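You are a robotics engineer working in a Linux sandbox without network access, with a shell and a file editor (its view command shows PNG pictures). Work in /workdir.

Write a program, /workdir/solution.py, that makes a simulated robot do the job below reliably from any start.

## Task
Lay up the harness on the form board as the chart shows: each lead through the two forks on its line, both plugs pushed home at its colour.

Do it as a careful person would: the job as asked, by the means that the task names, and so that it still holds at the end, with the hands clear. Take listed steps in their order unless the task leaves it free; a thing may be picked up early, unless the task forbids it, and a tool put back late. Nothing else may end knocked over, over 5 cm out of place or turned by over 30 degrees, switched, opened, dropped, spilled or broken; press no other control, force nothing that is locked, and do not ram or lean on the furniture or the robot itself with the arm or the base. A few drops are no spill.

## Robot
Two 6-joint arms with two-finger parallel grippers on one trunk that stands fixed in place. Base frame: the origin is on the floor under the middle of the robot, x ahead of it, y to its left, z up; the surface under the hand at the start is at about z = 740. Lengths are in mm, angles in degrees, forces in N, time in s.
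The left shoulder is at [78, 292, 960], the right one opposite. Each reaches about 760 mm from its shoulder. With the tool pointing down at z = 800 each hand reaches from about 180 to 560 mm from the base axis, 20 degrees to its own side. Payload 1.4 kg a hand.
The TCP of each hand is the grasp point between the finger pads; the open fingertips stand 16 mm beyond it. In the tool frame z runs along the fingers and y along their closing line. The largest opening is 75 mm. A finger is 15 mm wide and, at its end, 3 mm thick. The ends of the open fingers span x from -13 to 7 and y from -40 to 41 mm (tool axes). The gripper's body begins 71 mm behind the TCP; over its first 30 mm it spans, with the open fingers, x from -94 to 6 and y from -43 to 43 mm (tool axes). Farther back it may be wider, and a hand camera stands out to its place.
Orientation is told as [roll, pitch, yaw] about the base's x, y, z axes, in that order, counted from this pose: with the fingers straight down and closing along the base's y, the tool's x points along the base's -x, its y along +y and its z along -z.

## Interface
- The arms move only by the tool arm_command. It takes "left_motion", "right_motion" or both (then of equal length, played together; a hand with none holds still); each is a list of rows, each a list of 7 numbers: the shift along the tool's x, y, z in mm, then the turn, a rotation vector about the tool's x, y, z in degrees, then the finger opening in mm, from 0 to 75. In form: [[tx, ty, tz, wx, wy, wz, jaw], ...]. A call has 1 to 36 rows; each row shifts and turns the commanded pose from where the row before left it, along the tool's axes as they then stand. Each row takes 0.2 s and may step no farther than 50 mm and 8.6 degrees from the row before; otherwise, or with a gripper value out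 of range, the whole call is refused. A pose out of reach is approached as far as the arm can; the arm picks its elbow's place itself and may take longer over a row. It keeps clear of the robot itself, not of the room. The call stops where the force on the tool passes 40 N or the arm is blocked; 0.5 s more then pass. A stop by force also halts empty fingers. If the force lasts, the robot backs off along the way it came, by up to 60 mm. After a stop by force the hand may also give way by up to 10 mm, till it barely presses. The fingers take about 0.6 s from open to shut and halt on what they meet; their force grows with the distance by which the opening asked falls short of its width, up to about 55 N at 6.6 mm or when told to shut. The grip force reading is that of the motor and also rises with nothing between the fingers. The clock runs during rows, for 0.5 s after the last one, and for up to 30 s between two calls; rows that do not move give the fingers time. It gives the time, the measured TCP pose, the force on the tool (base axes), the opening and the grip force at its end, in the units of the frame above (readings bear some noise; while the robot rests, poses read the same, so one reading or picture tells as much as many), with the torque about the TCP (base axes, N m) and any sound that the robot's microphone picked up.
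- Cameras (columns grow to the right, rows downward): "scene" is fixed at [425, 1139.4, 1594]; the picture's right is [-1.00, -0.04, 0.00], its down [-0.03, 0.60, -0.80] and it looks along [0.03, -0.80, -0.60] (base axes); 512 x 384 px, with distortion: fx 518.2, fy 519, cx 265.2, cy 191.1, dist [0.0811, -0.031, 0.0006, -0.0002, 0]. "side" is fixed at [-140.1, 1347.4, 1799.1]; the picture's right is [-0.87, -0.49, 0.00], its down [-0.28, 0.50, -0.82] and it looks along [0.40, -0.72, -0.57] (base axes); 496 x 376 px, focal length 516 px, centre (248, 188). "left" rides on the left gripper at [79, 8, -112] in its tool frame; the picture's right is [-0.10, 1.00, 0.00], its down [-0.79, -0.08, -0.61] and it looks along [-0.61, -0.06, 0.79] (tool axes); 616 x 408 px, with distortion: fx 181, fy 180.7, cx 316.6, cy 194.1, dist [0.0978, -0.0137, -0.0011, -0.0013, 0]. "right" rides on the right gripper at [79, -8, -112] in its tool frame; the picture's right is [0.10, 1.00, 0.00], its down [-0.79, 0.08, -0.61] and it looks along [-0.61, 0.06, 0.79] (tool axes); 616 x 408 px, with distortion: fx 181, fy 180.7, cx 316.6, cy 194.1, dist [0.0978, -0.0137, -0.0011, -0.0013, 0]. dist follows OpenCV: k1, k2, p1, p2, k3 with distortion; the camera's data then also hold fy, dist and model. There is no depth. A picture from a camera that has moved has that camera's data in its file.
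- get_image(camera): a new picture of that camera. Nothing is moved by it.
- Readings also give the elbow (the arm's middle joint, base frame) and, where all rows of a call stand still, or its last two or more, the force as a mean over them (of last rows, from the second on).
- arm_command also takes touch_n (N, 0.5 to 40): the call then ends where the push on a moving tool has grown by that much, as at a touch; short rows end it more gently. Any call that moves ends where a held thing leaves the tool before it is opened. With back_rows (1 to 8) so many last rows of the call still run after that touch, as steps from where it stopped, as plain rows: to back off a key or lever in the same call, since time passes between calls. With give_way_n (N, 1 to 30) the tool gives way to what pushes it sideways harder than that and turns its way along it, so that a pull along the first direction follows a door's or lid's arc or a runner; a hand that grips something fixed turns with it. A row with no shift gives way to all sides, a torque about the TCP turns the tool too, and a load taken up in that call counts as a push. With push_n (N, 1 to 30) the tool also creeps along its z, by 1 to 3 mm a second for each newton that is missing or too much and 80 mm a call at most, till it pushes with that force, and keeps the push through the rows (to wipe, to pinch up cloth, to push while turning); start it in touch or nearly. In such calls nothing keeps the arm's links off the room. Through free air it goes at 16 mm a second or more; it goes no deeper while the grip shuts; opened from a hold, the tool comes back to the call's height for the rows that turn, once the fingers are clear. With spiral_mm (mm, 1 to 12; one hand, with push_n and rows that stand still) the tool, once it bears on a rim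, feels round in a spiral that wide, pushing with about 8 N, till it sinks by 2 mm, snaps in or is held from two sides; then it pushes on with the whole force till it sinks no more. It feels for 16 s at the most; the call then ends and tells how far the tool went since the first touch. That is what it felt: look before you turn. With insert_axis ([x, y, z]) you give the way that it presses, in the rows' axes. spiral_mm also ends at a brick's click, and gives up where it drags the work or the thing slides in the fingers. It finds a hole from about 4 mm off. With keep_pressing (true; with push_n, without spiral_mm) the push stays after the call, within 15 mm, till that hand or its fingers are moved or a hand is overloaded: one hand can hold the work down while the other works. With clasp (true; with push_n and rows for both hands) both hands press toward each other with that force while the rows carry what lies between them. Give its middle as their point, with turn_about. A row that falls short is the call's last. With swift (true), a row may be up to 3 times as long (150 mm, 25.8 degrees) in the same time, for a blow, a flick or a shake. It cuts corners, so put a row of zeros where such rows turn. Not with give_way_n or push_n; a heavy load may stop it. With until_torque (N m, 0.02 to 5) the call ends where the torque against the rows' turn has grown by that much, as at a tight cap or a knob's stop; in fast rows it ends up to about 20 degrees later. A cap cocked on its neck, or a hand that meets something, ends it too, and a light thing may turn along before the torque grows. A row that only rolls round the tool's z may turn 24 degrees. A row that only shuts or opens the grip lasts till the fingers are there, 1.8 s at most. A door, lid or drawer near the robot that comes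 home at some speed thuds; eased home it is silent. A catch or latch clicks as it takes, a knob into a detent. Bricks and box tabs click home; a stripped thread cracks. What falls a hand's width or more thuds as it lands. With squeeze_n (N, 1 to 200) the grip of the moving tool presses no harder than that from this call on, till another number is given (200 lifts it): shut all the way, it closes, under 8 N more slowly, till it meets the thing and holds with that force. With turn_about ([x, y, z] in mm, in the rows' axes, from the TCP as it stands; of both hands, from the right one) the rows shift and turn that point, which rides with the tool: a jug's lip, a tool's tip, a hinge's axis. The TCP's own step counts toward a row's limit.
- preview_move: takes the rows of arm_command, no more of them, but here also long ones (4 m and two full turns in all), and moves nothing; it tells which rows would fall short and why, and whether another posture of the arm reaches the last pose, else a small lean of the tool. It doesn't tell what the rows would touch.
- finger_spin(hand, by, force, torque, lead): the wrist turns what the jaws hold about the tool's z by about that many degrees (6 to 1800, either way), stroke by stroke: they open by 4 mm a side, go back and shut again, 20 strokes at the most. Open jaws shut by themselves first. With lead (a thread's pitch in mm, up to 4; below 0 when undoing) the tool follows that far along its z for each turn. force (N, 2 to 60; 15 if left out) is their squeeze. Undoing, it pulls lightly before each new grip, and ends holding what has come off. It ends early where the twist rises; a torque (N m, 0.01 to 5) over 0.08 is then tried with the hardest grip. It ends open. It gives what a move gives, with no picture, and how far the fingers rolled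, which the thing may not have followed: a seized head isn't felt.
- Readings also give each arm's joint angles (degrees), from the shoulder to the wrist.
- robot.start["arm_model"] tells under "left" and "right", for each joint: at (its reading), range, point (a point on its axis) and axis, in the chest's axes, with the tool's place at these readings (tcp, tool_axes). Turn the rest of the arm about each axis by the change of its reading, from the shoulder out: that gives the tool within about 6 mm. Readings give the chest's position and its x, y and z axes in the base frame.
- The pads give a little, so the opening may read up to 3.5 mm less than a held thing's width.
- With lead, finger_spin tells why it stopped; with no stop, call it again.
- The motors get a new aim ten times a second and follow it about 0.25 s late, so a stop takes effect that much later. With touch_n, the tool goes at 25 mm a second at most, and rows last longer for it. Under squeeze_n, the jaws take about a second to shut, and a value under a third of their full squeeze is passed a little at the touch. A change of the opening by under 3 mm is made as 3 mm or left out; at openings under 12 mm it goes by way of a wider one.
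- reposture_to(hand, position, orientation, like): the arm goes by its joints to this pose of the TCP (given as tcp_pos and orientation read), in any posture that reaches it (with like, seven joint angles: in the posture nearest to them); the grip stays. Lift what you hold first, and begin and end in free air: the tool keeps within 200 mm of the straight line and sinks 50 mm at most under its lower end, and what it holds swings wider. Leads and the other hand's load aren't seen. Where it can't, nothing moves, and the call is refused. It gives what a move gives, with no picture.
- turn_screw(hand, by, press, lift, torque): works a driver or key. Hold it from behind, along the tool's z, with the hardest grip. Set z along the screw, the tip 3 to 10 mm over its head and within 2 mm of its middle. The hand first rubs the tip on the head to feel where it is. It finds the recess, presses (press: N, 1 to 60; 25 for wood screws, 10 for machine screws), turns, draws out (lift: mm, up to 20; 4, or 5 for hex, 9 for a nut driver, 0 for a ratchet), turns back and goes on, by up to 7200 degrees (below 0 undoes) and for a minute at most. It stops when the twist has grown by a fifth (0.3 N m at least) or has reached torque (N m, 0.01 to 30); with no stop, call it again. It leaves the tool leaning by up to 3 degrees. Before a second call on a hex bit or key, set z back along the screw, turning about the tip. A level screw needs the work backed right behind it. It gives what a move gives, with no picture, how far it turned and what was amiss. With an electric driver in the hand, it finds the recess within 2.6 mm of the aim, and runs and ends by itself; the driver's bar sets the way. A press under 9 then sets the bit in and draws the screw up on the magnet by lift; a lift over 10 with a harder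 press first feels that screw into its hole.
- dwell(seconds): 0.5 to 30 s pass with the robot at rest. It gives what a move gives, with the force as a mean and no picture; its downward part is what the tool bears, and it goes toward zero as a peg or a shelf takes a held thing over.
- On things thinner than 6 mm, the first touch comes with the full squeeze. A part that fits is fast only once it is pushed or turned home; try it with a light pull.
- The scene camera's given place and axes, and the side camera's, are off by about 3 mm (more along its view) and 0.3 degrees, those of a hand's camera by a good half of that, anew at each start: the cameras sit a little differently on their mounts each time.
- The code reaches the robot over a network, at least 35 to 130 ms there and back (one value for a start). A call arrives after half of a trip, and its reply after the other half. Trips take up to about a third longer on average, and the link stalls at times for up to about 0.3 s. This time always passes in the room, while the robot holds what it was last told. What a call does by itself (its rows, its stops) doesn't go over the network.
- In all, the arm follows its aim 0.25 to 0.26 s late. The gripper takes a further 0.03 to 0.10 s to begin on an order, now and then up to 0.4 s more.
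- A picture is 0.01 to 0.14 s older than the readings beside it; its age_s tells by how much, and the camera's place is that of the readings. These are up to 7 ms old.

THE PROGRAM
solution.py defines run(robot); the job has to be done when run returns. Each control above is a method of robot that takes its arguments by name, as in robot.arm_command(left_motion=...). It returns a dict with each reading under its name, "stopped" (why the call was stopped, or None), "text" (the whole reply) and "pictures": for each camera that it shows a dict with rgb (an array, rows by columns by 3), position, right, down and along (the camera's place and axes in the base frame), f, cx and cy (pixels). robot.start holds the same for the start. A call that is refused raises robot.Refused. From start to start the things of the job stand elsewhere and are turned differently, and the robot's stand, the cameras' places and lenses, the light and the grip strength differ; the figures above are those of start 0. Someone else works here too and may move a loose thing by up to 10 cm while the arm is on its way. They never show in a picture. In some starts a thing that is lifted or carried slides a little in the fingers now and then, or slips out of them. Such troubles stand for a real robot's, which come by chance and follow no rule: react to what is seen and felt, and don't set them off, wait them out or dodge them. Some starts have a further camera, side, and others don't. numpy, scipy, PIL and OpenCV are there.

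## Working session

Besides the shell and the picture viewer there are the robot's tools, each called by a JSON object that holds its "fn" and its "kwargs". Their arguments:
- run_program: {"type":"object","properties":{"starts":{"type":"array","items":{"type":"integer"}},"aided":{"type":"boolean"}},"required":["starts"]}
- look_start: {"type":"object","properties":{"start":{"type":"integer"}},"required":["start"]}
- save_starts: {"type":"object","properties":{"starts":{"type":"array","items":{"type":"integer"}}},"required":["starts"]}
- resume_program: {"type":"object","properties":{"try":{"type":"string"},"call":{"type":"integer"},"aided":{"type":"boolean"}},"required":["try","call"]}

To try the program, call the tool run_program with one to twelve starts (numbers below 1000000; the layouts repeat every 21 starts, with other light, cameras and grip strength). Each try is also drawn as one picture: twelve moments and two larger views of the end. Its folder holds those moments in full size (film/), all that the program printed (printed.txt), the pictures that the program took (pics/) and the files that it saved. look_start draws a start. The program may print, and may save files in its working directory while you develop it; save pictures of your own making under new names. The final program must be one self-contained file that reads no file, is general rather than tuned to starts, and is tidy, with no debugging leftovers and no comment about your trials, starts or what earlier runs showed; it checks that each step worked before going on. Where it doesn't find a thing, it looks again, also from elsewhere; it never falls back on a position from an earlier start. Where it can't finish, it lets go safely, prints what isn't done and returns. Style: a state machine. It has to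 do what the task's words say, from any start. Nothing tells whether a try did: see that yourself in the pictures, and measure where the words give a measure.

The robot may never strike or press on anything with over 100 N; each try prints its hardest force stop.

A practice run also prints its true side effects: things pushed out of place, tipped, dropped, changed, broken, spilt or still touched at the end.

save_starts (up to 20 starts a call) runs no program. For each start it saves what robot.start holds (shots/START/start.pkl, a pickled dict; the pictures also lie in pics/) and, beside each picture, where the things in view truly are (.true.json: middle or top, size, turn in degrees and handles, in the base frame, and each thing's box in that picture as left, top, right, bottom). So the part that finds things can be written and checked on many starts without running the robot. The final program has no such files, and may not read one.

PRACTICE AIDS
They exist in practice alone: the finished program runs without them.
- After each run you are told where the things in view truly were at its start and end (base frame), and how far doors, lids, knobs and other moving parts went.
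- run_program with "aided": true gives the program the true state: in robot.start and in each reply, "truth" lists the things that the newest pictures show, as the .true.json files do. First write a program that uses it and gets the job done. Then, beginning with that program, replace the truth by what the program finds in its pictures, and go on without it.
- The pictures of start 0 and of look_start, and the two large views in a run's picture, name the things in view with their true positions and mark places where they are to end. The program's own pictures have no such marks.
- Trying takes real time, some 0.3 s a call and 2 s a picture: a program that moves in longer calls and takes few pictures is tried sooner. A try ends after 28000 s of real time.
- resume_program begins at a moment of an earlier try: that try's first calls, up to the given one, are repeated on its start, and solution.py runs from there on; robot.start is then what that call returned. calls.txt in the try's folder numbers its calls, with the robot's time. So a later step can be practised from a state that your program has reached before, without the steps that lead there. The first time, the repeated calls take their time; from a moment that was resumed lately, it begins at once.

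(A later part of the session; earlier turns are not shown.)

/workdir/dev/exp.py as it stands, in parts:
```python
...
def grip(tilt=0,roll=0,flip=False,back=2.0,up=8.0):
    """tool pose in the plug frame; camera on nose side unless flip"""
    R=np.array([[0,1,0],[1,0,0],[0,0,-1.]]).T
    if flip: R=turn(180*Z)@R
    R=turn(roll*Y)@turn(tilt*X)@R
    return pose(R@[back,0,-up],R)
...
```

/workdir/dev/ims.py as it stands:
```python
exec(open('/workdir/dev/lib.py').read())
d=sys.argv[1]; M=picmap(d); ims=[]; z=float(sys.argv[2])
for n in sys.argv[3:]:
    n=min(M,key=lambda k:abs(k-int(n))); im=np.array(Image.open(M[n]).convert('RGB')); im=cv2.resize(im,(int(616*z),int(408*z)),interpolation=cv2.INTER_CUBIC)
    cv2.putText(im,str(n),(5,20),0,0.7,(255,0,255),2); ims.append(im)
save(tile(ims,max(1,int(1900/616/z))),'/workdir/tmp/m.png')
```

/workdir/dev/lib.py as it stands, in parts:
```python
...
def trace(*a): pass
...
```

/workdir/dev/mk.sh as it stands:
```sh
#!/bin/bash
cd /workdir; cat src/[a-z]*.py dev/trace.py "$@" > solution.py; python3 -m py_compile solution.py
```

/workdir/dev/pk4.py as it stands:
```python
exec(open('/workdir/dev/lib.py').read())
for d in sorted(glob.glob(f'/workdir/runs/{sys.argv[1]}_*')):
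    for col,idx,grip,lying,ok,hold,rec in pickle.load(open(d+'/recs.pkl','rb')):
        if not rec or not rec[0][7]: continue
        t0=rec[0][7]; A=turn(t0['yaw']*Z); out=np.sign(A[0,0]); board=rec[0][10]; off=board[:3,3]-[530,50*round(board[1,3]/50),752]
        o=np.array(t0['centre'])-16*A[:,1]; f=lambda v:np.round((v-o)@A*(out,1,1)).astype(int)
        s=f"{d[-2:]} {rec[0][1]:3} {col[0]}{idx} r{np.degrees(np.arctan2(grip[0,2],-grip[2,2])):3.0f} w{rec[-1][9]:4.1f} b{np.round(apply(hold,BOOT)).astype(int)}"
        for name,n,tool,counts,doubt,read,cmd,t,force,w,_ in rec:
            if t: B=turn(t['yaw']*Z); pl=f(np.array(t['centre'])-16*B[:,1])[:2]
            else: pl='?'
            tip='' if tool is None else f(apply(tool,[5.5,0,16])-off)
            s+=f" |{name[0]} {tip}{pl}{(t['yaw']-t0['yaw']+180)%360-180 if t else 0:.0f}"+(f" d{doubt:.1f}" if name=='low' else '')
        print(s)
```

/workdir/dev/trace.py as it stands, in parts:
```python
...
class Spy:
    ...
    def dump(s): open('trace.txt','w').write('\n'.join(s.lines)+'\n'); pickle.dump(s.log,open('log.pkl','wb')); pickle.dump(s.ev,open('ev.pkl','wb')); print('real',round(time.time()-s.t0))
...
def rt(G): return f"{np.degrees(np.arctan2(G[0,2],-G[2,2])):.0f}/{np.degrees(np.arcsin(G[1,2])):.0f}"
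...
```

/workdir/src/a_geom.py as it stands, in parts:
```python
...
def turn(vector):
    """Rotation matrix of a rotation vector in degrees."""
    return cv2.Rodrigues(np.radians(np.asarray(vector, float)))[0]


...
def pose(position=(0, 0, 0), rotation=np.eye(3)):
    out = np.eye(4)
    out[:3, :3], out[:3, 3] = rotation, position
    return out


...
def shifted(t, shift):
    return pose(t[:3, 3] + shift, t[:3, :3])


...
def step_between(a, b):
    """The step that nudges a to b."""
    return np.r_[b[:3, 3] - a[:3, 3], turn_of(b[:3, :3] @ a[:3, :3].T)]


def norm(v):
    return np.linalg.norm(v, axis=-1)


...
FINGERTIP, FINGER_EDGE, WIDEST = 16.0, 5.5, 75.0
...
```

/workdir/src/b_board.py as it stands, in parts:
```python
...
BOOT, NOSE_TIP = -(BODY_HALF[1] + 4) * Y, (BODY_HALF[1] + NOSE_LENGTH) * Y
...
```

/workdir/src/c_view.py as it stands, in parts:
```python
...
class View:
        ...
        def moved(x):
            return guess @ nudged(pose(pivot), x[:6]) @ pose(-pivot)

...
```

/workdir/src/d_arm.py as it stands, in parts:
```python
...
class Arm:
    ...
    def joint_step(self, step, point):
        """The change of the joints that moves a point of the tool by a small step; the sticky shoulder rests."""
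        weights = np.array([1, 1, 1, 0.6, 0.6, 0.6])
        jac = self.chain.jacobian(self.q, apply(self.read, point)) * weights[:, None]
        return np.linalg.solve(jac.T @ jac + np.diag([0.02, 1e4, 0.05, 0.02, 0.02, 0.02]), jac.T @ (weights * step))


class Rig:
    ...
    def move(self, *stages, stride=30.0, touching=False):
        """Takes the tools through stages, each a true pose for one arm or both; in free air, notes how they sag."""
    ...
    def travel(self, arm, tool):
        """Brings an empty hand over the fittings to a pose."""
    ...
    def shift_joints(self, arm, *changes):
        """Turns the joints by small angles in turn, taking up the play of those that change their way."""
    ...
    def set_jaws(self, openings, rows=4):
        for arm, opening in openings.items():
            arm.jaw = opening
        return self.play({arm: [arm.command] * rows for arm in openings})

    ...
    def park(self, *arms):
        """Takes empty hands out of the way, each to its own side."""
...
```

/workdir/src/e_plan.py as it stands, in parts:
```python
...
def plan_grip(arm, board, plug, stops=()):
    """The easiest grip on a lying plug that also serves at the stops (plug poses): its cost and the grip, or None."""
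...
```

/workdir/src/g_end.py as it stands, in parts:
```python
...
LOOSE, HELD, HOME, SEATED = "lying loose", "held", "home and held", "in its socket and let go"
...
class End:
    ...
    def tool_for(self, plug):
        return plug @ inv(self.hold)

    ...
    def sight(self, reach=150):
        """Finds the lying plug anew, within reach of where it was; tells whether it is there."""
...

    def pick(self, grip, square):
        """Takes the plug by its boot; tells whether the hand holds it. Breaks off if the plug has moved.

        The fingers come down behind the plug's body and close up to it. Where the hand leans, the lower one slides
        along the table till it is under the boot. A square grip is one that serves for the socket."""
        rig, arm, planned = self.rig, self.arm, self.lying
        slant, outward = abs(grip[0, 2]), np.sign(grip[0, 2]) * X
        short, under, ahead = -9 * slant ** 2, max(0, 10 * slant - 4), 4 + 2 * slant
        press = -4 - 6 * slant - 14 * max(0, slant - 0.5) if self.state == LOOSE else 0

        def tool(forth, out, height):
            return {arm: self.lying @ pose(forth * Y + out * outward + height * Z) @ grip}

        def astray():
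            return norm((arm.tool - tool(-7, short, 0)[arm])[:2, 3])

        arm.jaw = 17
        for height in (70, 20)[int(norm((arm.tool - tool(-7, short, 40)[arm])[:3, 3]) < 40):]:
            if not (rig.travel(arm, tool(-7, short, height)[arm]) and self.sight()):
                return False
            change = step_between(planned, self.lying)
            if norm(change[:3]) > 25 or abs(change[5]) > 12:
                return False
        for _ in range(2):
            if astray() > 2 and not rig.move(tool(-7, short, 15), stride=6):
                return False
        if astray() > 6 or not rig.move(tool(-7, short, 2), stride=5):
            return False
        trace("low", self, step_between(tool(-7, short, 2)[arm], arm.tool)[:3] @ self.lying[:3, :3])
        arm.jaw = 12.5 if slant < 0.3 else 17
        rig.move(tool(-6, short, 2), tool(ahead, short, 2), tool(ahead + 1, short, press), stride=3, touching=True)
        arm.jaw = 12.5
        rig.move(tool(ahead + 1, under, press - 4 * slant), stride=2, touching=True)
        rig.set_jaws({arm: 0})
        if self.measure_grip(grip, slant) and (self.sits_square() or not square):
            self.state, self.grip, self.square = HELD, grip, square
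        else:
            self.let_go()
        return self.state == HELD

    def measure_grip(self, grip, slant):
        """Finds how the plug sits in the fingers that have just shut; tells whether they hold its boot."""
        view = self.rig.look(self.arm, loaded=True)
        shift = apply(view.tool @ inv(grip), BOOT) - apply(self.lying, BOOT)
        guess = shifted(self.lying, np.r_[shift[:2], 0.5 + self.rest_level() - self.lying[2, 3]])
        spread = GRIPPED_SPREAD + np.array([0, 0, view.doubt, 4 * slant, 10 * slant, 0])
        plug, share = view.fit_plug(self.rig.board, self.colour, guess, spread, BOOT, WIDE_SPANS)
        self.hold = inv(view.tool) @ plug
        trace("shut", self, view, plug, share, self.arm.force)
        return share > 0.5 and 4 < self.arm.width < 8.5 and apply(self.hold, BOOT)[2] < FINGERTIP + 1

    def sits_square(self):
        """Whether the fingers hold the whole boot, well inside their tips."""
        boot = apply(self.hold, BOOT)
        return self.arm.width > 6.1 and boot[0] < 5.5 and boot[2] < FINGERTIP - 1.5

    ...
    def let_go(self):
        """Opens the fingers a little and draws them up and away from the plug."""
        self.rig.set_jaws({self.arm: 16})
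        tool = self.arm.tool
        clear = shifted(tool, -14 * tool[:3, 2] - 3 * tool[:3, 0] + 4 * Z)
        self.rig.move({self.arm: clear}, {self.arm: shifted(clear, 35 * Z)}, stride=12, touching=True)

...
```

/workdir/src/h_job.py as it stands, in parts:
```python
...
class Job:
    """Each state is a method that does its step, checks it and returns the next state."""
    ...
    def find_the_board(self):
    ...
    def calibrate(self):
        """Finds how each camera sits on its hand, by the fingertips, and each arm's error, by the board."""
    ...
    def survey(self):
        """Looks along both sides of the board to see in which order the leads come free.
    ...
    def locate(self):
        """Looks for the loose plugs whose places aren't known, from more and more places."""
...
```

```bash
cd /workdir; python3 dev/pk4.py 040 | sed 's/\[ */[/g; s/  */ /g'
```

```text
10 34 b1 r-40 w 0.0 b[3 4 17] |l [4 -7 7][0 0]0 d1.5 |f [4 2 6][0 4]2 |p [12 3 5][9 4]1 |u [17 3 5][12 4]3 |s [14 5]7
10 50 b1 r-40 w 0.0 b[3 4 17] |l [2 -7 5][0 0]0 d1.5 |f [8 2 9][3 2]-1 |p [15 4 10][8 4]0 |u [20 4 10][13 5]0 |s [15 5]1
10 71 b0 r 35 w 4.6 b[8 -1 12] |l [-2 -6 -2][0 0]0 d0.9 |f [1 -5 -2][0 0]0 |p [6 -5 -2][0 0]1 |u [12 -2 0][4 0]1 |s [6 1]1
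10 86 b0 r 35 w 6.4 b[3 -1 13] |l [1 -3 -2][0 0]0 d0.9 |f [2 4 1][0 3]0 |p [5 4 -2][0 3]0 |u [9 3 1][3 3]2 |s [5 3]2
10 109 y1 r-40 w 5.5 b[6 1 12] |l [0 -7 2][0 0]0 d0.2 |f [1 -2 0][0 0]0 |p [5 -5 0][0 0]0 |u [8 -6 0][0 0]-1 |s [3 0]-3
10 126 y1 r-40 w 5.8 b[5 1 12] |l [5 -5 8][0 0]0 d0.2 |f [-2 0 2][0 2]0 |p [4 -4 0][0 1]0 |u [11 -3 0][4 1]-3 |s [7 2]-4
10 146 y0 r 35 w 7.0 b[2 0 12] |l [-3 -7 1][0 0]0 d1.7 |f [2 5 0][1 4]-2 |p [6 4 0][4 5]-1 |u [8 5 0][5 6]-1 |s [6 6]1
10 162 y0 r 35 w 6.7 b[2 0 12] |l [-2 -8 0][0 0]0 d1.5 |f [2 3 3][2 1]-1 |p [5 4 0][3 1]-1 |u [7 4 0][5 2]-1 |s [6 2]0
13 33 b1 r-45 w 0.0 b[3 4 17] |l [-1 -6 1][0 0]0 d1.9 |f [5 3 5][2 1]1 |p [12 3 4][8 2]1 |u [16 3 4][11 2]1 |s [15 2]5
13 49 b1 r-45 w 7.2 b[3 0 11] |l [-2 -4 0][0 0]0 d2.1 |f [6 6 3][1 5]0 |p [11 8 0][3 6]-1 |u [16 8 0][3 6]-1 |s [4 6]-2
13 70 b0 r 50 w 6.8 b[2 0 14] |l [-1 -8 2][0 0]0 d2.2 |f [5 3 1][1 1]-2 |p [11 2 1][6 1]0 |u [17 3 1][11 1]-1 |s [13 1]-1
13 86 b0 r 50 w 6.8 b[2 0 13] |l [-1 -7 2][0 0]0 d2.2 |f [5 5 1][0 3]-2 |p [10 6 1][4 4]-2 |u [16 6 1][10 4]-3 |s [11 4]-1
13 109 y1 r-50 w 6.4 b[3 0 13] |l [-3 -11 3][0 0]0 d1.1 |f [4 0 5][2 2]2 |p [8 0 0][4 2]2 |u [17 6 2][7 1]1 |s [8 1]1
13 124 y1 r-50 w 6.4 b[3 0 14] |l [1 -9 7][0 0]0 d1.2 |f [3 1 3][0 1]4 |p [8 -1 1][3 2]2 |u [19 5 3][8 1]1 |s [9 1]0
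16 34 b0 r 40 w 7.0 b[2 0 13] |l [2 -7 1][0 0]0 d0.3 |f [6 4 2][3 2]-1 |p [10 3 2][5 2]-1 |u [14 3 2][9 3]-1 |s [10 3]0
16 51 b0 r 40 w 7.0 b[2 -1 13] |l [1 -7 4][0 0]0 d0.3 |f [4 4 4][1 4]-2 |p [9 4 1][4 4]-2 |u [12 5 2][6 4]-3 |s [8 4]-1
16 82 y1 r-50 w 6.4 b[4 0 13] |l [-3 -9 4][0 0]0 d0.5 |f [4 2 4][1 2]1 |p [8 2 2][3 2]-1 |u [13 1 3][7 2]-1 |s [9 2]-1
16 101 y0 r 40 w 7.3 b[2 0 13] |l [-3 -7 1][0 0]0 d1.9 |f [2 1 1][0 0]0 |p [6 2 1][2 0]-1 |u [10 3 0][3 1]-2 |s [4 1]-1
16 117 y0 r 40 w 7.0 b[2 0 12] |l [-2 -5 2][0 0]0 d1.8 |f [1 -1 1][0 0]0 |p [6 1 1][2 0]-1 |u [8 2 1][4 1]-1 |s [8 4]0
17 31 b1 r-40 w 6.5 b[5 0 10] |l [1 -5 3][0 0]0 d1.7 |f [5 0 4][0 0]0 |p [4 0 0][0 0]0 |u [7 0 0][0 0]0 |s [3 2]-2
17 48 b1 r-40 w 7.1 b[3 0 10] |l [-1 -6 6][0 0]0 d1.9 |f [3 4 3][1 3]-1 |p [5 4 0][0 3]-1 |u [7 4 0][0 3]-1 |s [3 4]-2
17 66 b0 r 55 w 5.1 b[7 -1 13] |l [-3 -7 4][0 0]0 d2.4 |f [3 0 7][1 6]-1 |p [10 1 3][4 6]2 |u [16 3 3][9 6]3 |s [10 6]3
17 82 b0 r 55 w 7.0 b[2 0 14] |l [-3 -3 5][0 0]0 d2.4 |f [0 -3 2][0 0]0 |p [8 1 3][4 0]-1 |u [15 2 3][9 1]-3 |s [10 1]-3
17 106 y1 r-45 w 6.3 b[3 0 15] |l [-1 -10 4][0 0]0 d0.2 |f [3 0 1][1 2]2 |p [7 -1 1][2 2]2 |u [11 -2 1][4 1]-1 |s [6 2]-2
17 122 y1 r-45 w 6.1 b[3 0 15] |l [0 -12 5][0 0]0 d0.2 |f [5 2 2][1 4]4 |p [8 0 1][2 4]4 |u [12 -1 1][5 3]1 |s [8 3]0
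17 141 y0 r 35 w 7.0 b[2 0 13] |l [-4 -9 -1][0 0]0 d0.5 |f [2 2 4][3 1]-1 |p [3 4 0][4 1]-1 |u [5 4 0][4 2]-1 |s [5 2]-1
17 157 y0 r 35 w 7.0 b[2 0 13] |l [-3 -5 5][0 0]0 d0.5 |f [3 7 9][3 5]-1 |p [5 8 0][5 6]-2 |u [8 8 0][7 7]-1 |s [8 8]-2
t2 33 b1 r-40 w 7.0 b[2 0 13] |l [2 -5 3][0 0]0 d1.6 |f [1 2 0][0 2]-1 |p [5 2 0][3 2]-1 |u [9 3 0][7 2]0 |s [6 3]1
t2 48 b1 r-40 w 7.0 b[3 0 10] |l [1 -7 1][0 0]0 d2.4 |f [4 2 3][0 1]-1 |p [10 1 1][3 1]1 |u [13 1 1][6 0]1 |s [7 0]2
t2 77 y1 r-45 w 5.0 b[6 1 14] |l [1 -10 9][0 0]0 d0.2 |f [-2 0 2][0 1]-1 |p [4 -4 0][2 1]-1 |u [8 -5 1][2 1]-1 |s [4 1]-4
t2 92 y1 r-45 w 5.6 b[5 0 13] |l [-1 -8 2][0 0]0 d0.2 |f [1 -1 1][-1 1]2 |p [4 -3 0][0 1]1 |u [9 -4 0][2 1]-1 |s [5 1]-3
t2 110 y0 r 35 w 7.0 b[3 0 12] |l [-3 -6 2][0 0]0 d1.6 |f [1 4 4][1 4]-1 |p [2 5 -1][3 5]-1 |u [5 6 0][6 6]-1 |s [9 7]-1
t2 126 y0 r 35 w 7.0 b[3 0 12] |l [0 -7 4][0 0]0 d1.6 |f [0 0 1][1 0]1 |p [4 1 0][2 0]0 |u [7 2 0][6 1]-1 |s [7 2]0
t6 32 b0 r 40 w 7.2 b[3 -1 12] |l [-2 -5 4][0 0]0 d1.6 |f [2 -1 1][0 0]0 |p [6 1 1][2 1]0 |u [11 2 2][6 2]0 |s [8 2]1
t6 48 b0 r 40 w 7.2 b[3 0 12] |l [-3 -6 4][0 0]0 d1.6 |f [2 6 3][1 4]-1 |p [5 6 1][1 4]-1 |u [10 5 1][5 4]-1 |s [6 4]0
t6 70 y1 r-55 w 6.5 b[5 0 11] |l [-4 -5 5][0 0]0 d1.5 |f [2 5 9][2 3]2 |p [7 5 5][5 2]2 |u [13 3 4][8 2]1 |s [9 2]0
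t6 86 y1 r-55 w 6.8 b[4 0 10] |l [-5 -7 5][0 0]0 d1.9 |f [0 3 5][0 1]3 |p [7 1 6][4 0]1 |u [11 1 4][6 1]1 |s [7 1]1
t6 105 y0 r 40 w 7.2 b[3 0 10] |l [-3 -7 3][0 0]0 d1.9 |f [1 1 4][1 2]-1 |p [5 2 0][3 2]-1 |u [8 3 0][4 3]-1 |s [5 4]0
t6 121 y0 r 40 w 7.2 b[4 0 11] |l [-3 -7 7][0 0]0 d2.1 |f [-1 2 2][0 2]-1 |p [4 3 0][4 3]-1 |u [7 4 0][6 3]-1 |s [7 4]-1
t7 41 y1 r-40 w 6.0 b[5 0 12] |l [0 -5 7][0 0]0 d0.2 |f [-1 0 6][-1 0]0 |p [2 -1 0][0 1]-1 |u [6 -2 0][0 1]-2 |s [4 2]-5
t7 76 b1 r-45 w 7.2 b[3 0 11] |l [-2 -2 2][0 0]0 d2.0 |f [3 7 2][2 4]-1 |p [6 9 1][6 6]-1 |u [10 9 1][8 6]-1 |s [8 7]-2
t7 95 b1 r-45 w 0.0 b[3 -1 18] |l [0 -7 7][0 0]0 d2.5 |f [2 4 6][1 1]3 |p [10 6 5][8 2]4 |u [14 6 5][11 3]6 |s [15 3]10
t7 122 b0 r 40 w 6.5 b[3 -1 13] |l [2 -11 7][0 0]0 d1.6 |f [3 2 2][0 0]0 |p [5 1 1][0 0]0 |u [10 0 1][4 0]-1 |s [5 0]-1
```

```bash
cd /workdir; grep -E " y[AB] |yellow" runs/040_start16/trace.txt | cut -c1-200 | head -12; grep -B3 -A2 "#" runs/040_start13/trace.txt | cut -c1-200;  grep -B3 -A2 "#" runs/039_start7/trace.txt | cut -c1-200; python3 dev/ims.py 040_start16 1 58 61 64 70 73 77
```

```text
22 rank  yellow 577 0.0
67 found yA [757.1 436.5 747.5] -10.0
67 found yB [ 735.  -154.6  747.5] -180.0
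69 sight yB (108, 112) 0.90  err [ 1.7 -0.4  2.1] y-1 p0 0.4
71 sight yB (35, 44) 0.97  err [-0.1  0.   1.9] y-0 p1 1.3
76 sight yB (76, 86) 0.95  err [ 0.3 -0.1  3.1] y1 p-0 0.2
78 sight yB (40, 42) 1.00  err [0.3 0.2 3.7] y1 p0 0.2
90 shut yB (24, 24) 0.95 boot [ 3.9  0.4 13. ] [-45.7   0.1   0.8] w 6.4 err [ 1.3 -1.6  1.8] y1 p-1 [0.1 0.6 1.6]
96 sight yA (114, 120) 0.95  err [-0.2  0.4  0.9] y-0 p-0 0.5
98 sight yA (15, 16) 0.95  err [ 0.2 -1.8  1.6] y-1 p-0 1.7
109 shut yA (15, 15) 0.93 boot [ 1.9 -0.5 12.9] [38.3 -1.   0.4] w 7.3 err [5.5 2.2 2. ] y-1 p-1 [-3.2 -1.7  1. ]
115 sight yA (28, 29) 0.93  err [-0.4 -0.1  0.2] y-1 p-0 0.8
48 ~ right sag [-0.1  0.1  0.1 -0.6 -0.3 -0.3]
57 shut bB (16, 20) 0.97 boot [ 3.  -0.1 11.4] [-50.3   2.    1.7] w 7.2 err [ 8.6 -3.   1.1] y-2 p1 [0.6 0.5 1.2]
58 ~ right sag [ 0.1  1.  -0.3  1.4 -0.5  0.2]
   # 59 stopped in row 1 (right hand): the force on the tool passed its limit at 40 N (the readings are from after the stop); the commanded pose is now the measured one [] None
63 ~ right sag [ 0.1 -0.1  0.1  0.  -0.   0. ]
64 ~ left sag [ 0.  -0.4  0.2 -0.2 -0.1 -0.1]
104 sight bB (21, 21) 0.93  err [ 0.1 -3.8  2.3] y-1 p1 1.7
105 ~ right sag [-0.2  0.4 -0.5 -0.1 -0.1 -0.1]
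106 ~ right sag [-0.2  0.6 -0.3  0.1 -0.   0. ]
   # 114 stopped in row 2 (right hand): the held thing left the tool; the commanded pose is now the measured one [] None
116 shut bB (15, 15) 0.93 boot [  5.  -11.5  16.8] [-44.5   0.3  -3.7] w 0.0 err [-3.6 -4.5  5.3] y-1 p1 [-0.5 -0.1  0.2]
119 moving  [-0.9 -1.2 -0.2]
--
123 sight bB (18, 18) 0.97  err [ 0.2 -2.8  2.3] y-1 p2 1.8
124 ~ right sag [-0.1  0.  -0.1  0.1 -0.1  0. ]
125 ~ right sag [-0.1  0.   0.  -0.2 -0.1  0.1]
   # 133 stopped in row 2 (right hand): the force on the tool passed its limit at 40 N (the readings are from after the stop); the commanded pose is now the measured one [] None
135 shut bB (0, 0) 0.82 boot [ 4.1 -9.9 18.4] [-53.5   2.1   0.9] w 0.0 err [-7.4 -6.8  6.4] y-2 p1 [ 0.7 -0.6 -0.3]
138 sight bB (12, 12) 0.38  err [ 0.1 -8.3  5.1] y-160 p0 2.0
```

View /workdir/tmp/m.png

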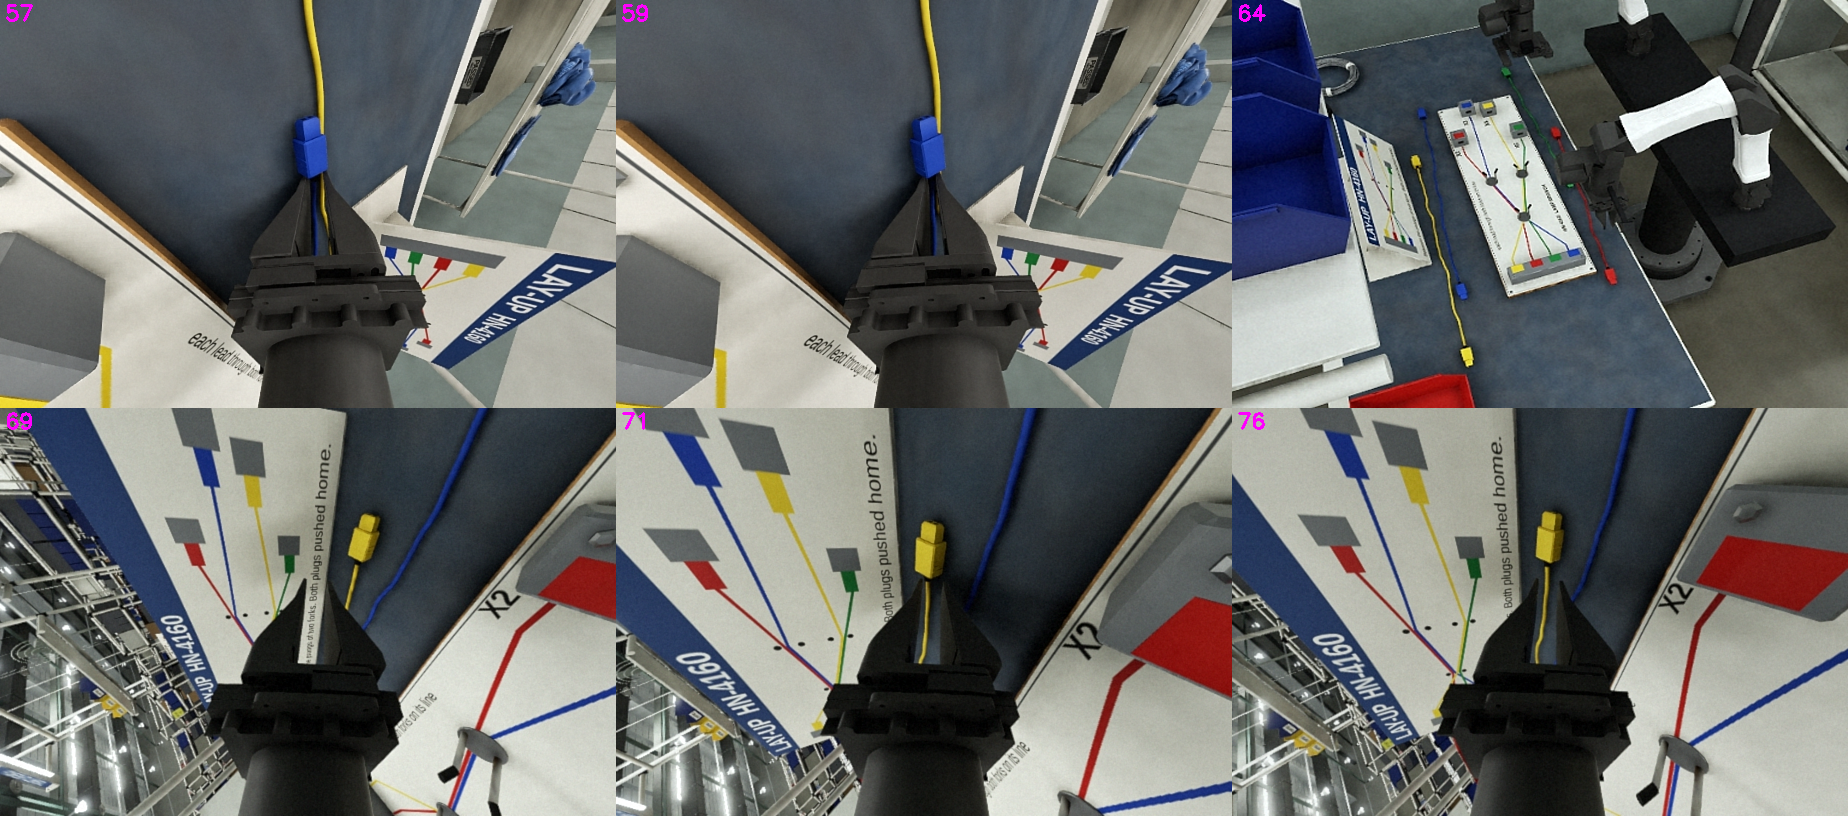

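```bash
cd /workdir; python3 - <<'EOF'
s=open('src/g_end.py').read()
a=s.index("    def pick(self, grip, square):"); b=s.index("    def measure_grip")
s=s[:a]+'''    def pick(self, grip, square):
        """Takes the plug by its boot; tells whether the hand holds it. Breaks off if the plug has moved.

        The fingers come down behind the plug's body and close up to it. Where the hand leans, the lower one leads,
        so that the upper can't ride onto the body, and slides along the table till it is under the boot.
        A square grip is one that serves for the socket."""
        rig, arm, planned = self.rig, self.arm, self.lying
        slant, outward = abs(grip[0, 2]), np.sign(grip[0, 2]) * X
        askew = pose(BOOT, turn(-11 * grip[0, 2] * Z)) @ pose(-BOOT)
        short, under, ahead = -9 * slant ** 2, max(0, 10 * slant - 4), 5 + 4 * slant
        press = -4 - 6 * slant - 14 * max(0, slant - 0.5) if self.state == LOOSE else 0

        def tool(forth, out, height):
            return {arm: self.lying @ pose(forth * Y + out * outward + height * Z) @ askew @ grip}

        def way_to(forth, out):
            return (tool(forth, out, 0)[arm] - arm.tool)[:3, 3] * (1, 1, 0)

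        arm.jaw = 17
        for height in (70, 20)[int(norm((arm.tool - tool(-7, short, 40)[arm])[:3, 3]) < 40):]:
            if not (rig.travel(arm, tool(-7, short, height)[arm]) and self.sight()):
                return False
            change = step_between(planned, self.lying)
            if norm(change[:3]) > 25 or abs(change[5]) > 12:
                return False
        for _ in range(3):
            if norm(way_to(-7, short)) > 2 and not rig.move(tool(-7, short, 15), stride=6):
                return False
        if norm(way_to(-7, short)) > 6 or not rig.move(tool(-7, short, 2), stride=5):
            return False
        trace("low", self, step_between(tool(-7, short, 2)[arm], arm.tool)[:3] @ self.lying[:3, :3])
        arm.jaw = 12.5
        shifts = way_to(-7, short / 4) + slant * Z, (ahead + 6) * self.lying[:3, 1]
        rig.shift_joints(arm, *[arm.joint_step(np.r_[shift, 0, 0, 0], FINGERTIP * Z) for shift in shifts])
        rig.move(tool(ahead, short / 4, press), tool(ahead, under, press - 4 * slant), stride=2.5, touching=True)
        rig.set_jaws({arm: 0})
        self.lying = self.lying @ askew
        if self.measure_grip(grip, slant) and (self.sits_square() or not square):
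            self.state, self.grip, self.square = HELD, grip, square
        else:
            self.let_go()
        return self.state == HELD

'''+s[b:]
open('src/g_end.py','w').write(s)
EOF
cat > dev/e30.py <<'EOF'


def run(robot):
    robot=Spy(robot)
    try:
        job=Job(robot); rig=job.rig
        job.find_the_board(); job.calibrate(); job.survey()
        for col in job.waiting[1:4]:
            job.colour=col; job.ends=job.leads[col]; job.locate()
            for end in job.ends[::-1]:
                home=end.lying
                for k in range(3 if col in('blue','yellow') else 1):
                    if end.lying is None: break
                    plan=plan_grip(end.arm,rig.board,end.lying,end.stops) or plan_grip(end.arm,rig.board,end.lying)
                    if not plan: break
                    end.hold=None; ok=end.pick(plan[1],False)
                    if end.hold is None: home=end.lying; print('-',end=' '); continue
                    print(col[0]+'AB'[end.index],rt(plan[1]),end.arm.width,end=' | ')
                    if ok:
                        rig.move({end.arm:end.tool_for(shifted(home,12*Z))},{end.arm:end.tool_for(shifted(home,2*Z))},stride=6); end.lying=home
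                        end.let_go(); end.state=LOOSE
                        if abs(plan[1][0,2])<0.55: break
                    else: end.sight()
                rig.park(end.arm)
    finally: robot.dump()
EOF
bash dev/mk.sh dev/e30.py
```

```text
(no output)
```

{"fn": "run_program", "kwargs": {"starts": [2,4,6,7,10,13,17], "aided": true}}

```text
start 2: the program ran to its end; ended at 254 s after 178 calls; force stops 0; side effects: none; picture: runs/041_start2/film.png
truly, at the start (base frame, mm): red lead middle [374.0, 177.0, 743.0]; red plug middle [395.0, 421.0, 747.0], turned -5.0 degrees; red plug middle [353.0, -67.0, 747.0], turned 175.0 degrees; blue lead middle [719.0, -2.0, 743.0]; blue plug middle [671.0, 300.0, 747.0], turned 9.0 degrees; blue plug middle [749.0, -307.0, 747.0], turned -172.0 degrees; yellow lead middle [700.0, 225.0, 743.0]; yellow plug middle [688.0, 521.0, 747.0], turned 1.0 degrees; yellow plug middle [699.0, -71.0, 747.0], turned -179.0 degrees; green lead middle [401.0, -130.0, 743.0]; green plug middle [398.0, 106.0, 747.0], turned 1.0 degrees; green plug middle [404.0, -365.0, 747.0], turned -179.0 degrees
truly, at the end (base frame, mm): red lead middle [374.0, 177.0, 743.0]; red plug middle [395.0, 421.0, 747.0], turned -5.0 degrees; red plug middle [353.0, -67.0, 747.0], turned 175.0 degrees; blue lead middle [713.0, -3.0, 744.0]; blue plug middle [666.0, 301.0, 747.0], turned 8.0 degrees; blue plug middle [745.0, -308.0, 747.0], turned -177.0 degrees; yellow lead middle [696.0, 224.0, 743.0]; yellow plug middle [686.0, 521.0, 747.0], turned 3.0 degrees; yellow plug middle [698.0, -72.0, 747.0], turned 179.0 degrees; green lead middle [400.0, -125.0, 743.0]; green plug middle [397.0, 110.0, 747.0],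 turned -1.0 degrees; green plug middle [404.0, -360.0, 747.0], turned -179.0 degrees
gB -5/0 6.7 | gA 0/0 7.0 | bB -40/0 7.0 | bB -40/0 7.1 | bB -40/0 7.1 | bA 30/0 7.0 | yB -45/0 15.8 | yB -45/-10 6.2 | yB -45/0 4.9 | - yA 35/0 6.7 | yA 35/0 6.8 | real 384

start 4: the program ran to its end; ended at 287 s after 190 calls; force stops 0; side effects: none; picture: runs/041_start4/film.png
truly, at the start (base frame, mm): red lead middle [358.0, 186.0, 743.0]; red plug middle [367.0, 431.0, 747.0], turned -2.0 degrees; red plug middle [349.0, -59.0, 747.0], turned 178.0 degrees; blue lead middle [738.0, -118.0, 743.0]; blue plug middle [743.0, 185.0, 747.0], turned 8.0 degrees; blue plug middle [730.0, -423.0, 747.0], turned -178.0 degrees; yellow lead middle [731.0, 8.0, 744.0]; yellow plug middle [684.0, 299.0, 747.0], turned 8.0 degrees; yellow plug middle [763.0, -282.0, 747.0], turned 171.0 degrees; green lead middle [401.0, -250.0, 743.0]; green plug middle [397.0, -15.0, 747.0], turned 1.0 degrees; green plug middle [404.0, -485.0, 747.0], turned -179.0 degrees
truly, at the end (base frame, mm): red lead middle [358.0, 186.0, 743.0]; red plug middle [367.0, 431.0, 747.0], turned -2.0 degrees; red plug middle [349.0, -59.0, 747.0], turned 178.0 degrees; blue lead middle [745.0, -111.0, 743.0]; blue plug middle [741.0, 195.0, 747.0], turned 9.0 degrees; blue plug middle [728.0, -418.0, 747.0], turned 177.0 degrees; yellow lead middle [737.0, 3.0, 744.0]; yellow plug middle [679.0, 294.0, 747.0], turned 8.0 degrees; yellow plug middle [800.0, -287.0, 747.0], turned -167.0 degrees; green lead middle [400.0, -248.0, 743.0]; green plug middle [398.0, -13.0, 747.0], turned 0.0 degrees; green plug middle [399.0, -483.0, 747.0], turned 179.0 degrees
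gB 0/0 6.8 | gA 5/0 6.8 | yB -55/0 6.5 | yB -55/0 7.4 | yB -55/0 16.1 | yA 30/0 6.8 | bB -40/0 6.8 | bB -40/0 6.8 | bB -40/0 6.8 | bA 45/-10 6.2 | bA 45/-10 6.5 | bA 45/-10 6.5 | real 437

start 6: the program ran to its end; ended at 262 s after 190 calls; force stops 0; side effects: none; picture: runs/041_start6/film.png
truly, at the start (base frame, mm): red lead middle [355.0, 114.0, 743.0]; red plug middle [351.0, 359.0, 747.0], turned 1.0 degrees; red plug middle [359.0, -131.0, 747.0], turned -179.0 degrees; blue lead middle [703.0, -48.0, 743.0]; blue plug middle [729.0, 258.0, 747.0], turned -5.0 degrees; blue plug middle [678.0, -354.0, 747.0], turned 175.0 degrees; yellow lead middle [745.0, 137.0, 743.0]; yellow plug middle [740.0, 434.0, 747.0], turned 1.0 degrees; yellow plug middle [749.0, -160.0, 747.0], turned -179.0 degrees; green lead middle [387.0, -196.0, 743.0]; green plug middle [395.0, 39.0, 747.0], turned -2.0 degrees; green plug middle [380.0, -431.0, 747.0], turned 178.0 degrees
truly, at the end (base frame, mm): red lead middle [355.0, 114.0, 743.0]; red plug middle [351.0, 359.0, 747.0], turned 1.0 degrees; red plug middle [359.0, -131.0, 747.0], turned -179.0 degrees; blue lead middle [706.0, -38.0, 743.0]; blue plug middle [730.0, 268.0, 747.0], turned 0.0 degrees; blue plug middle [677.0, -344.0, 747.0], turned 176.0 degrees; yellow lead middle [747.0, 148.0, 743.0]; yellow plug middle [742.0, 445.0, 747.0], turned 0.0 degrees; yellow plug middle [750.0, -149.0, 747.0], turned -180.0 degrees; green lead middle [391.0, -195.0, 743.0]; green plug middle [394.0, 40.0, 747.0], turned 5.0 degrees; green plug middle [380.0, -430.0, 747.0], turned 178.0 degrees
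gB 0/0 7.2 | gA 0/0 6.8 | bB -30/0 6.8 | bA 40/0 6.5 | bA 40/0 6.8 | bA 40/0 7.2 | yB -55/0 6.5 | yB -55/0 6.8 | yB -55/0 6.1 | yA 40/0 6.8 | yA 40/0 6.8 | yA 40/0 7.2 | real 417

start 7: the program ran to its end; ended at 224 s after 183 calls; force stops 0; side effects: none; picture: runs/041_start7/film.png
truly, at the start (base frame, mm): red lead middle [383.0, 303.0, 743.0]; red plug middle [414.0, 546.0, 747.0], turned -7.0 degrees; red plug middle [352.0, 60.0, 747.0], turned 173.0 degrees; blue lead middle [747.0, -28.0, 743.0]; blue plug middle [714.0, 277.0, 747.0], turned 3.0 degrees; blue plug middle [769.0, -333.0, 747.0], turned -175.0 degrees; yellow lead middle [726.0, 192.0, 744.0]; yellow plug middle [769.0, 482.0, 747.0], turned 0.0 degrees; yellow plug middle [696.0, -94.0, 747.0], turned -165.0 degrees; green lead middle [377.0, -171.0, 743.0]; green plug middle [392.0, 64.0, 747.0], turned -4.0 degrees; green plug middle [362.0, -405.0, 747.0], turned 176.0 degrees
truly, at the end (base frame, mm): red lead middle [383.0, 303.0, 743.0]; red plug middle [414.0, 546.0, 747.0], turned -7.0 degrees; red plug middle [352.0, 60.0, 747.0], turned 173.0 degrees; blue lead middle [753.0, -23.0, 743.0]; blue plug middle [715.0, 281.0, 747.0], turned 2.0 degrees; blue plug middle [815.0, -324.0, 747.0], turned -166.0 degrees; yellow lead middle [721.0, 192.0, 744.0]; yellow plug middle [770.0, 483.0, 747.0], turned 0.0 degrees; yellow plug middle [692.0, -98.0, 747.0], turned -169.0 degrees; green lead middle [377.0, -167.0, 743.0]; green plug middle [392.0, 68.0, 747.0], turned -1.0 degrees; green plug middle [365.0, -402.0, 747.0], turned 178.0 degrees
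gB -5/0 6.8 | gA 0/0 7.0 | yB -35/0 6.5 | yB -35/0 6.0 | yB -35/0 6.0 | bB -45/0 16.0 | bB -55/0 16.0 | bA 40/0 7.0 | bA 40/0 7.0 | bA 40/0 7.0 | real 372

start 10: the program ran to its end; ended at 301 s after 208 calls; force stops 0; side effects: none; picture: runs/041_start10/film.png
truly, at the start (base frame, mm): red lead middle [363.0, 188.0, 743.0]; red plug middle [352.0, 432.0, 747.0], turned 2.0 degrees; red plug middle [373.0, -57.0, 747.0], turned -178.0 degrees; blue lead middle [725.0, -45.0, 743.0]; blue plug middle [721.0, 263.0, 747.0], turned 1.0 degrees; blue plug middle [729.0, -352.0, 747.0], turned -179.0 degrees; yellow lead middle [698.0, 155.0, 743.0]; yellow plug middle [708.0, 452.0, 747.0], turned -2.0 degrees; yellow plug middle [689.0, -142.0, 747.0], turned 178.0 degrees; green lead middle [404.0, -172.0, 743.0]; green plug middle [386.0, 62.0, 747.0], turned 4.0 degrees; green plug middle [422.0, -407.0, 747.0], turned -176.0 degrees
truly, at the end (base frame, mm): red lead middle [363.0, 188.0, 743.0]; red plug middle [352.0, 432.0, 747.0], turned 2.0 degrees; red plug middle [373.0, -57.0, 747.0], turned -178.0 degrees; blue lead middle [725.0, -40.0, 743.0]; blue plug middle [722.0, 268.0, 747.0], turned 1.0 degrees; blue plug middle [727.0, -347.0, 747.0], turned -179.0 degrees; yellow lead middle [697.0, 156.0, 743.0]; yellow plug middle [704.0, 453.0, 747.0], turned 0.0 degrees; yellow plug middle [688.0, -141.0, 747.0], turned 178.0 degrees; green lead middle [402.0, -171.0, 743.0]; green plug middle [385.0, 63.0, 747.0], turned 1.0 degrees; green plug middle [423.0, -406.0, 747.0], turned -174.0 degrees
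gB 0/0 7.0 | gA 0/0 7.0 | bB -40/0 7.0 | bB -40/0 7.0 | bB -40/0 7.0 | bA 35/0 5.2 | bA 40/0 6.7 | bA 35/0 6.7 | yB -40/0 6.1 | yB -40/0 5.8 | yB -40/0 6.1 | yA 35/0 6.7 | yA 35/0 6.7 | yA 35/0 7.0 | real 452

start 13: the program ran to its end; ended at 257 s after 189 calls; force stops 2, the hardest at 40 N; side effects: none; picture: runs/041_start13/film.png
truly, at the start (base frame, mm): red lead middle [384.0, 209.0, 743.0]; red plug middle [402.0, 454.0, 747.0], turned -4.0 degrees; red plug middle [365.0, -35.0, 747.0], turned 176.0 degrees; blue lead middle [745.0, -48.0, 743.0]; blue plug middle [758.0, 259.0, 747.0], turned -2.0 degrees; blue plug middle [732.0, -355.0, 747.0], turned 178.0 degrees; yellow lead middle [671.0, 187.0, 743.0]; yellow plug middle [618.0, 479.0, 747.0], turned 10.0 degrees; yellow plug middle [724.0, -106.0, 747.0], turned -170.0 degrees; green lead middle [404.0, -180.0, 743.0]; green plug middle [398.0, 55.0, 747.0], turned 2.0 degrees; green plug middle [411.0, -415.0, 747.0], turned -178.0 degrees
truly, at the end (base frame, mm): red lead middle [384.0, 209.0, 743.0]; red plug middle [402.0, 454.0, 747.0], turned -4.0 degrees; red plug middle [365.0, -35.0, 747.0], turned 176.0 degrees; blue lead middle [751.0, -43.0, 743.0]; blue plug middle [756.0, 264.0, 747.0], turned 0.0 degrees; blue plug middle [753.0, -351.0, 747.0], turned -177.0 degrees; yellow lead middle [672.0, 185.0, 743.0]; yellow plug middle [617.0, 477.0, 747.0], turned 10.0 degrees; yellow plug middle [723.0, -107.0, 747.0], turned -172.0 degrees; green lead middle [402.0, -180.0, 743.0]; green plug middle [394.0, 56.0, 747.0], turned 2.0 degrees; green plug middle [407.0, -415.0, 747.0], turned 180.0 degrees
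gB 0/0 7.2 | gA 0/0 7.2 | bB -45/0 7.2 | bB -45/0 6.8 | bB -45/0 16.0 | bA 50/0 6.4 | bA 50/0 6.4 | bA 50/0 6.8 | yB -50/-10 6.0 | yB -50/-10 6.0 | yB -50/-10 5.6 | yA 20/0 6.8 | real 386

start 17: the program ran to its end; ended at 294 s after 208 calls; force stops 0; side effects: none; picture: runs/041_start17/film.png
truly, at the start (base frame, mm): red lead middle [353.0, 167.0, 743.0]; red plug middle [357.0, 412.0, 747.0], turned -1.0 degrees; red plug middle [349.0, -78.0, 747.0], turned 179.0 degrees; blue lead middle [757.0, -38.0, 743.0]; blue plug middle [795.0, 267.0, 747.0], turned -7.0 degrees; blue plug middle [719.0, -343.0, 747.0], turned 173.0 degrees; yellow lead middle [705.0, 202.0, 743.0]; yellow plug middle [696.0, 499.0, 747.0], turned 2.0 degrees; yellow plug middle [714.0, -95.0, 747.0], turned -178.0 degrees; green lead middle [391.0, -127.0, 743.0]; green plug middle [386.0, 109.0, 747.0], turned 1.0 degrees; green plug middle [396.0, -362.0, 747.0], turned -179.0 degrees
truly, at the end (base frame, mm): red lead middle [353.0, 167.0, 743.0]; red plug middle [357.0, 412.0, 747.0], turned -1.0 degrees; red plug middle [349.0, -78.0, 747.0], turned 179.0 degrees; blue lead middle [758.0, -30.0, 743.0]; blue plug middle [794.0, 275.0, 747.0], turned -6.0 degrees; blue plug middle [717.0, -335.0, 747.0], turned 172.0 degrees; yellow lead middle [704.0, 205.0, 743.0]; yellow plug middle [691.0, 502.0, 747.0], turned 1.0 degrees; yellow plug middle [715.0, -92.0, 747.0], turned -179.0 degrees; green lead middle [392.0, -126.0, 743.0]; green plug middle [390.0, 109.0, 747.0], turned -1.0 degrees; green plug middle [396.0, -361.0, 747.0], turned -180.0 degrees
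gB -5/0 7.0 | gA 0/0 7.1 | bB -40/0 7.0 | bB -40/0 7.1 | bB -40/0 7.0 | bA 55/0 6.1 | bA 55/0 6.6 | bA 55/0 6.5 | yB -45/-10 6.1 | yB -45/-10 6.5 | yB -45/-10 6.3 | yA 35/0 6.6 | yA 35/0 6.6 | yA 35/0 6.6 | real 449
```

```bash
cd /workdir; ls; ls src dev; wc -l src/*; cat dev/mk.sh; cat dev/main.py
```

```text
__pycache__
dev
pics
runs
shots
solution.py
src
start0
tmp
dev:
an1.py
an2.py
avg.py
ba.py
ba2.py
bench.py
catch.py
chartx.py
cmd.py
common.py
cross.py
cross2.py
cross3.py
cross4.py
e10.py
e11.py
e12.py
e13.py
e14.py
e2.py
e20.py
e21.py
e22.py
e23.py
e24.py
e25.py
e26.py
e27.py
e28.py
e29.py
e3.py
e30.py
e4.py
e5.py
e6.py
e7.py
e8.py
e9.py
exp.py
fk.py
grips.py
head.py
head2.py
ims.py
ins.py
ins2.py
jl.py
jq.py
kin.py
kin0.py
lay.py
lib.py
main.py
mk.sh
mont.py
mosaic.py
moved.py
ov.py
pk.py
pk2.py
pk3.py
pk4.py
pk5.py
plugdim.py
pov.py
pre.py
press.py
prof.py
ray.py
reach.py
refit.py
refit2.py
resid.py
sh.py
shots
show.py
stops.py
tfind.py
tr.py
trace.py
tt.py
util.py
vp.py

src:
a_geom.py
b_board.py
c_view.py
d_arm.py
e_plan.py
f_find.py
g_end.py
h_job.py
  131 src/a_geom.py
   56 src/b_board.py
  272 src/c_view.py
  301 src/d_arm.py
  120 src/e_plan.py
  158 src/f_find.py
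  288 src/g_end.py
  331 src/h_job.py
 1657 total
#!/bin/bash
cd /workdir; cat src/[a-z]*.py dev/trace.py "$@" > solution.py; python3 -m py_compile solution.py


def run(robot):
    robot=Spy(robot); job=Job(robot)
    try:
        job.run()
        robot.get_image(camera='scene')
        if robot.truth:
            out=''
            for col in COLOURS:
                for i,S in enumerate(socket_poses(col)):
                    S=pose([530,50*round(job.rig.board[1,3]/50),752])@S; t=robot.plug(col,S[:3,3])
                    out+=f" {col[0]}{'AB'[i]} "+('?' if not t else f"{apply(inv(S),t['centre'])[1]-2:.0f}")
            note(out)
        say(' '.join(l.split(' ',2)[2] for l in robot.lines if ' fork ' in l))
        note('calls',robot.n,'time',round(job.rig.arms[0].time),'states',sum('STATE' in l for l in robot.lines))
    finally: robot.dump()
```

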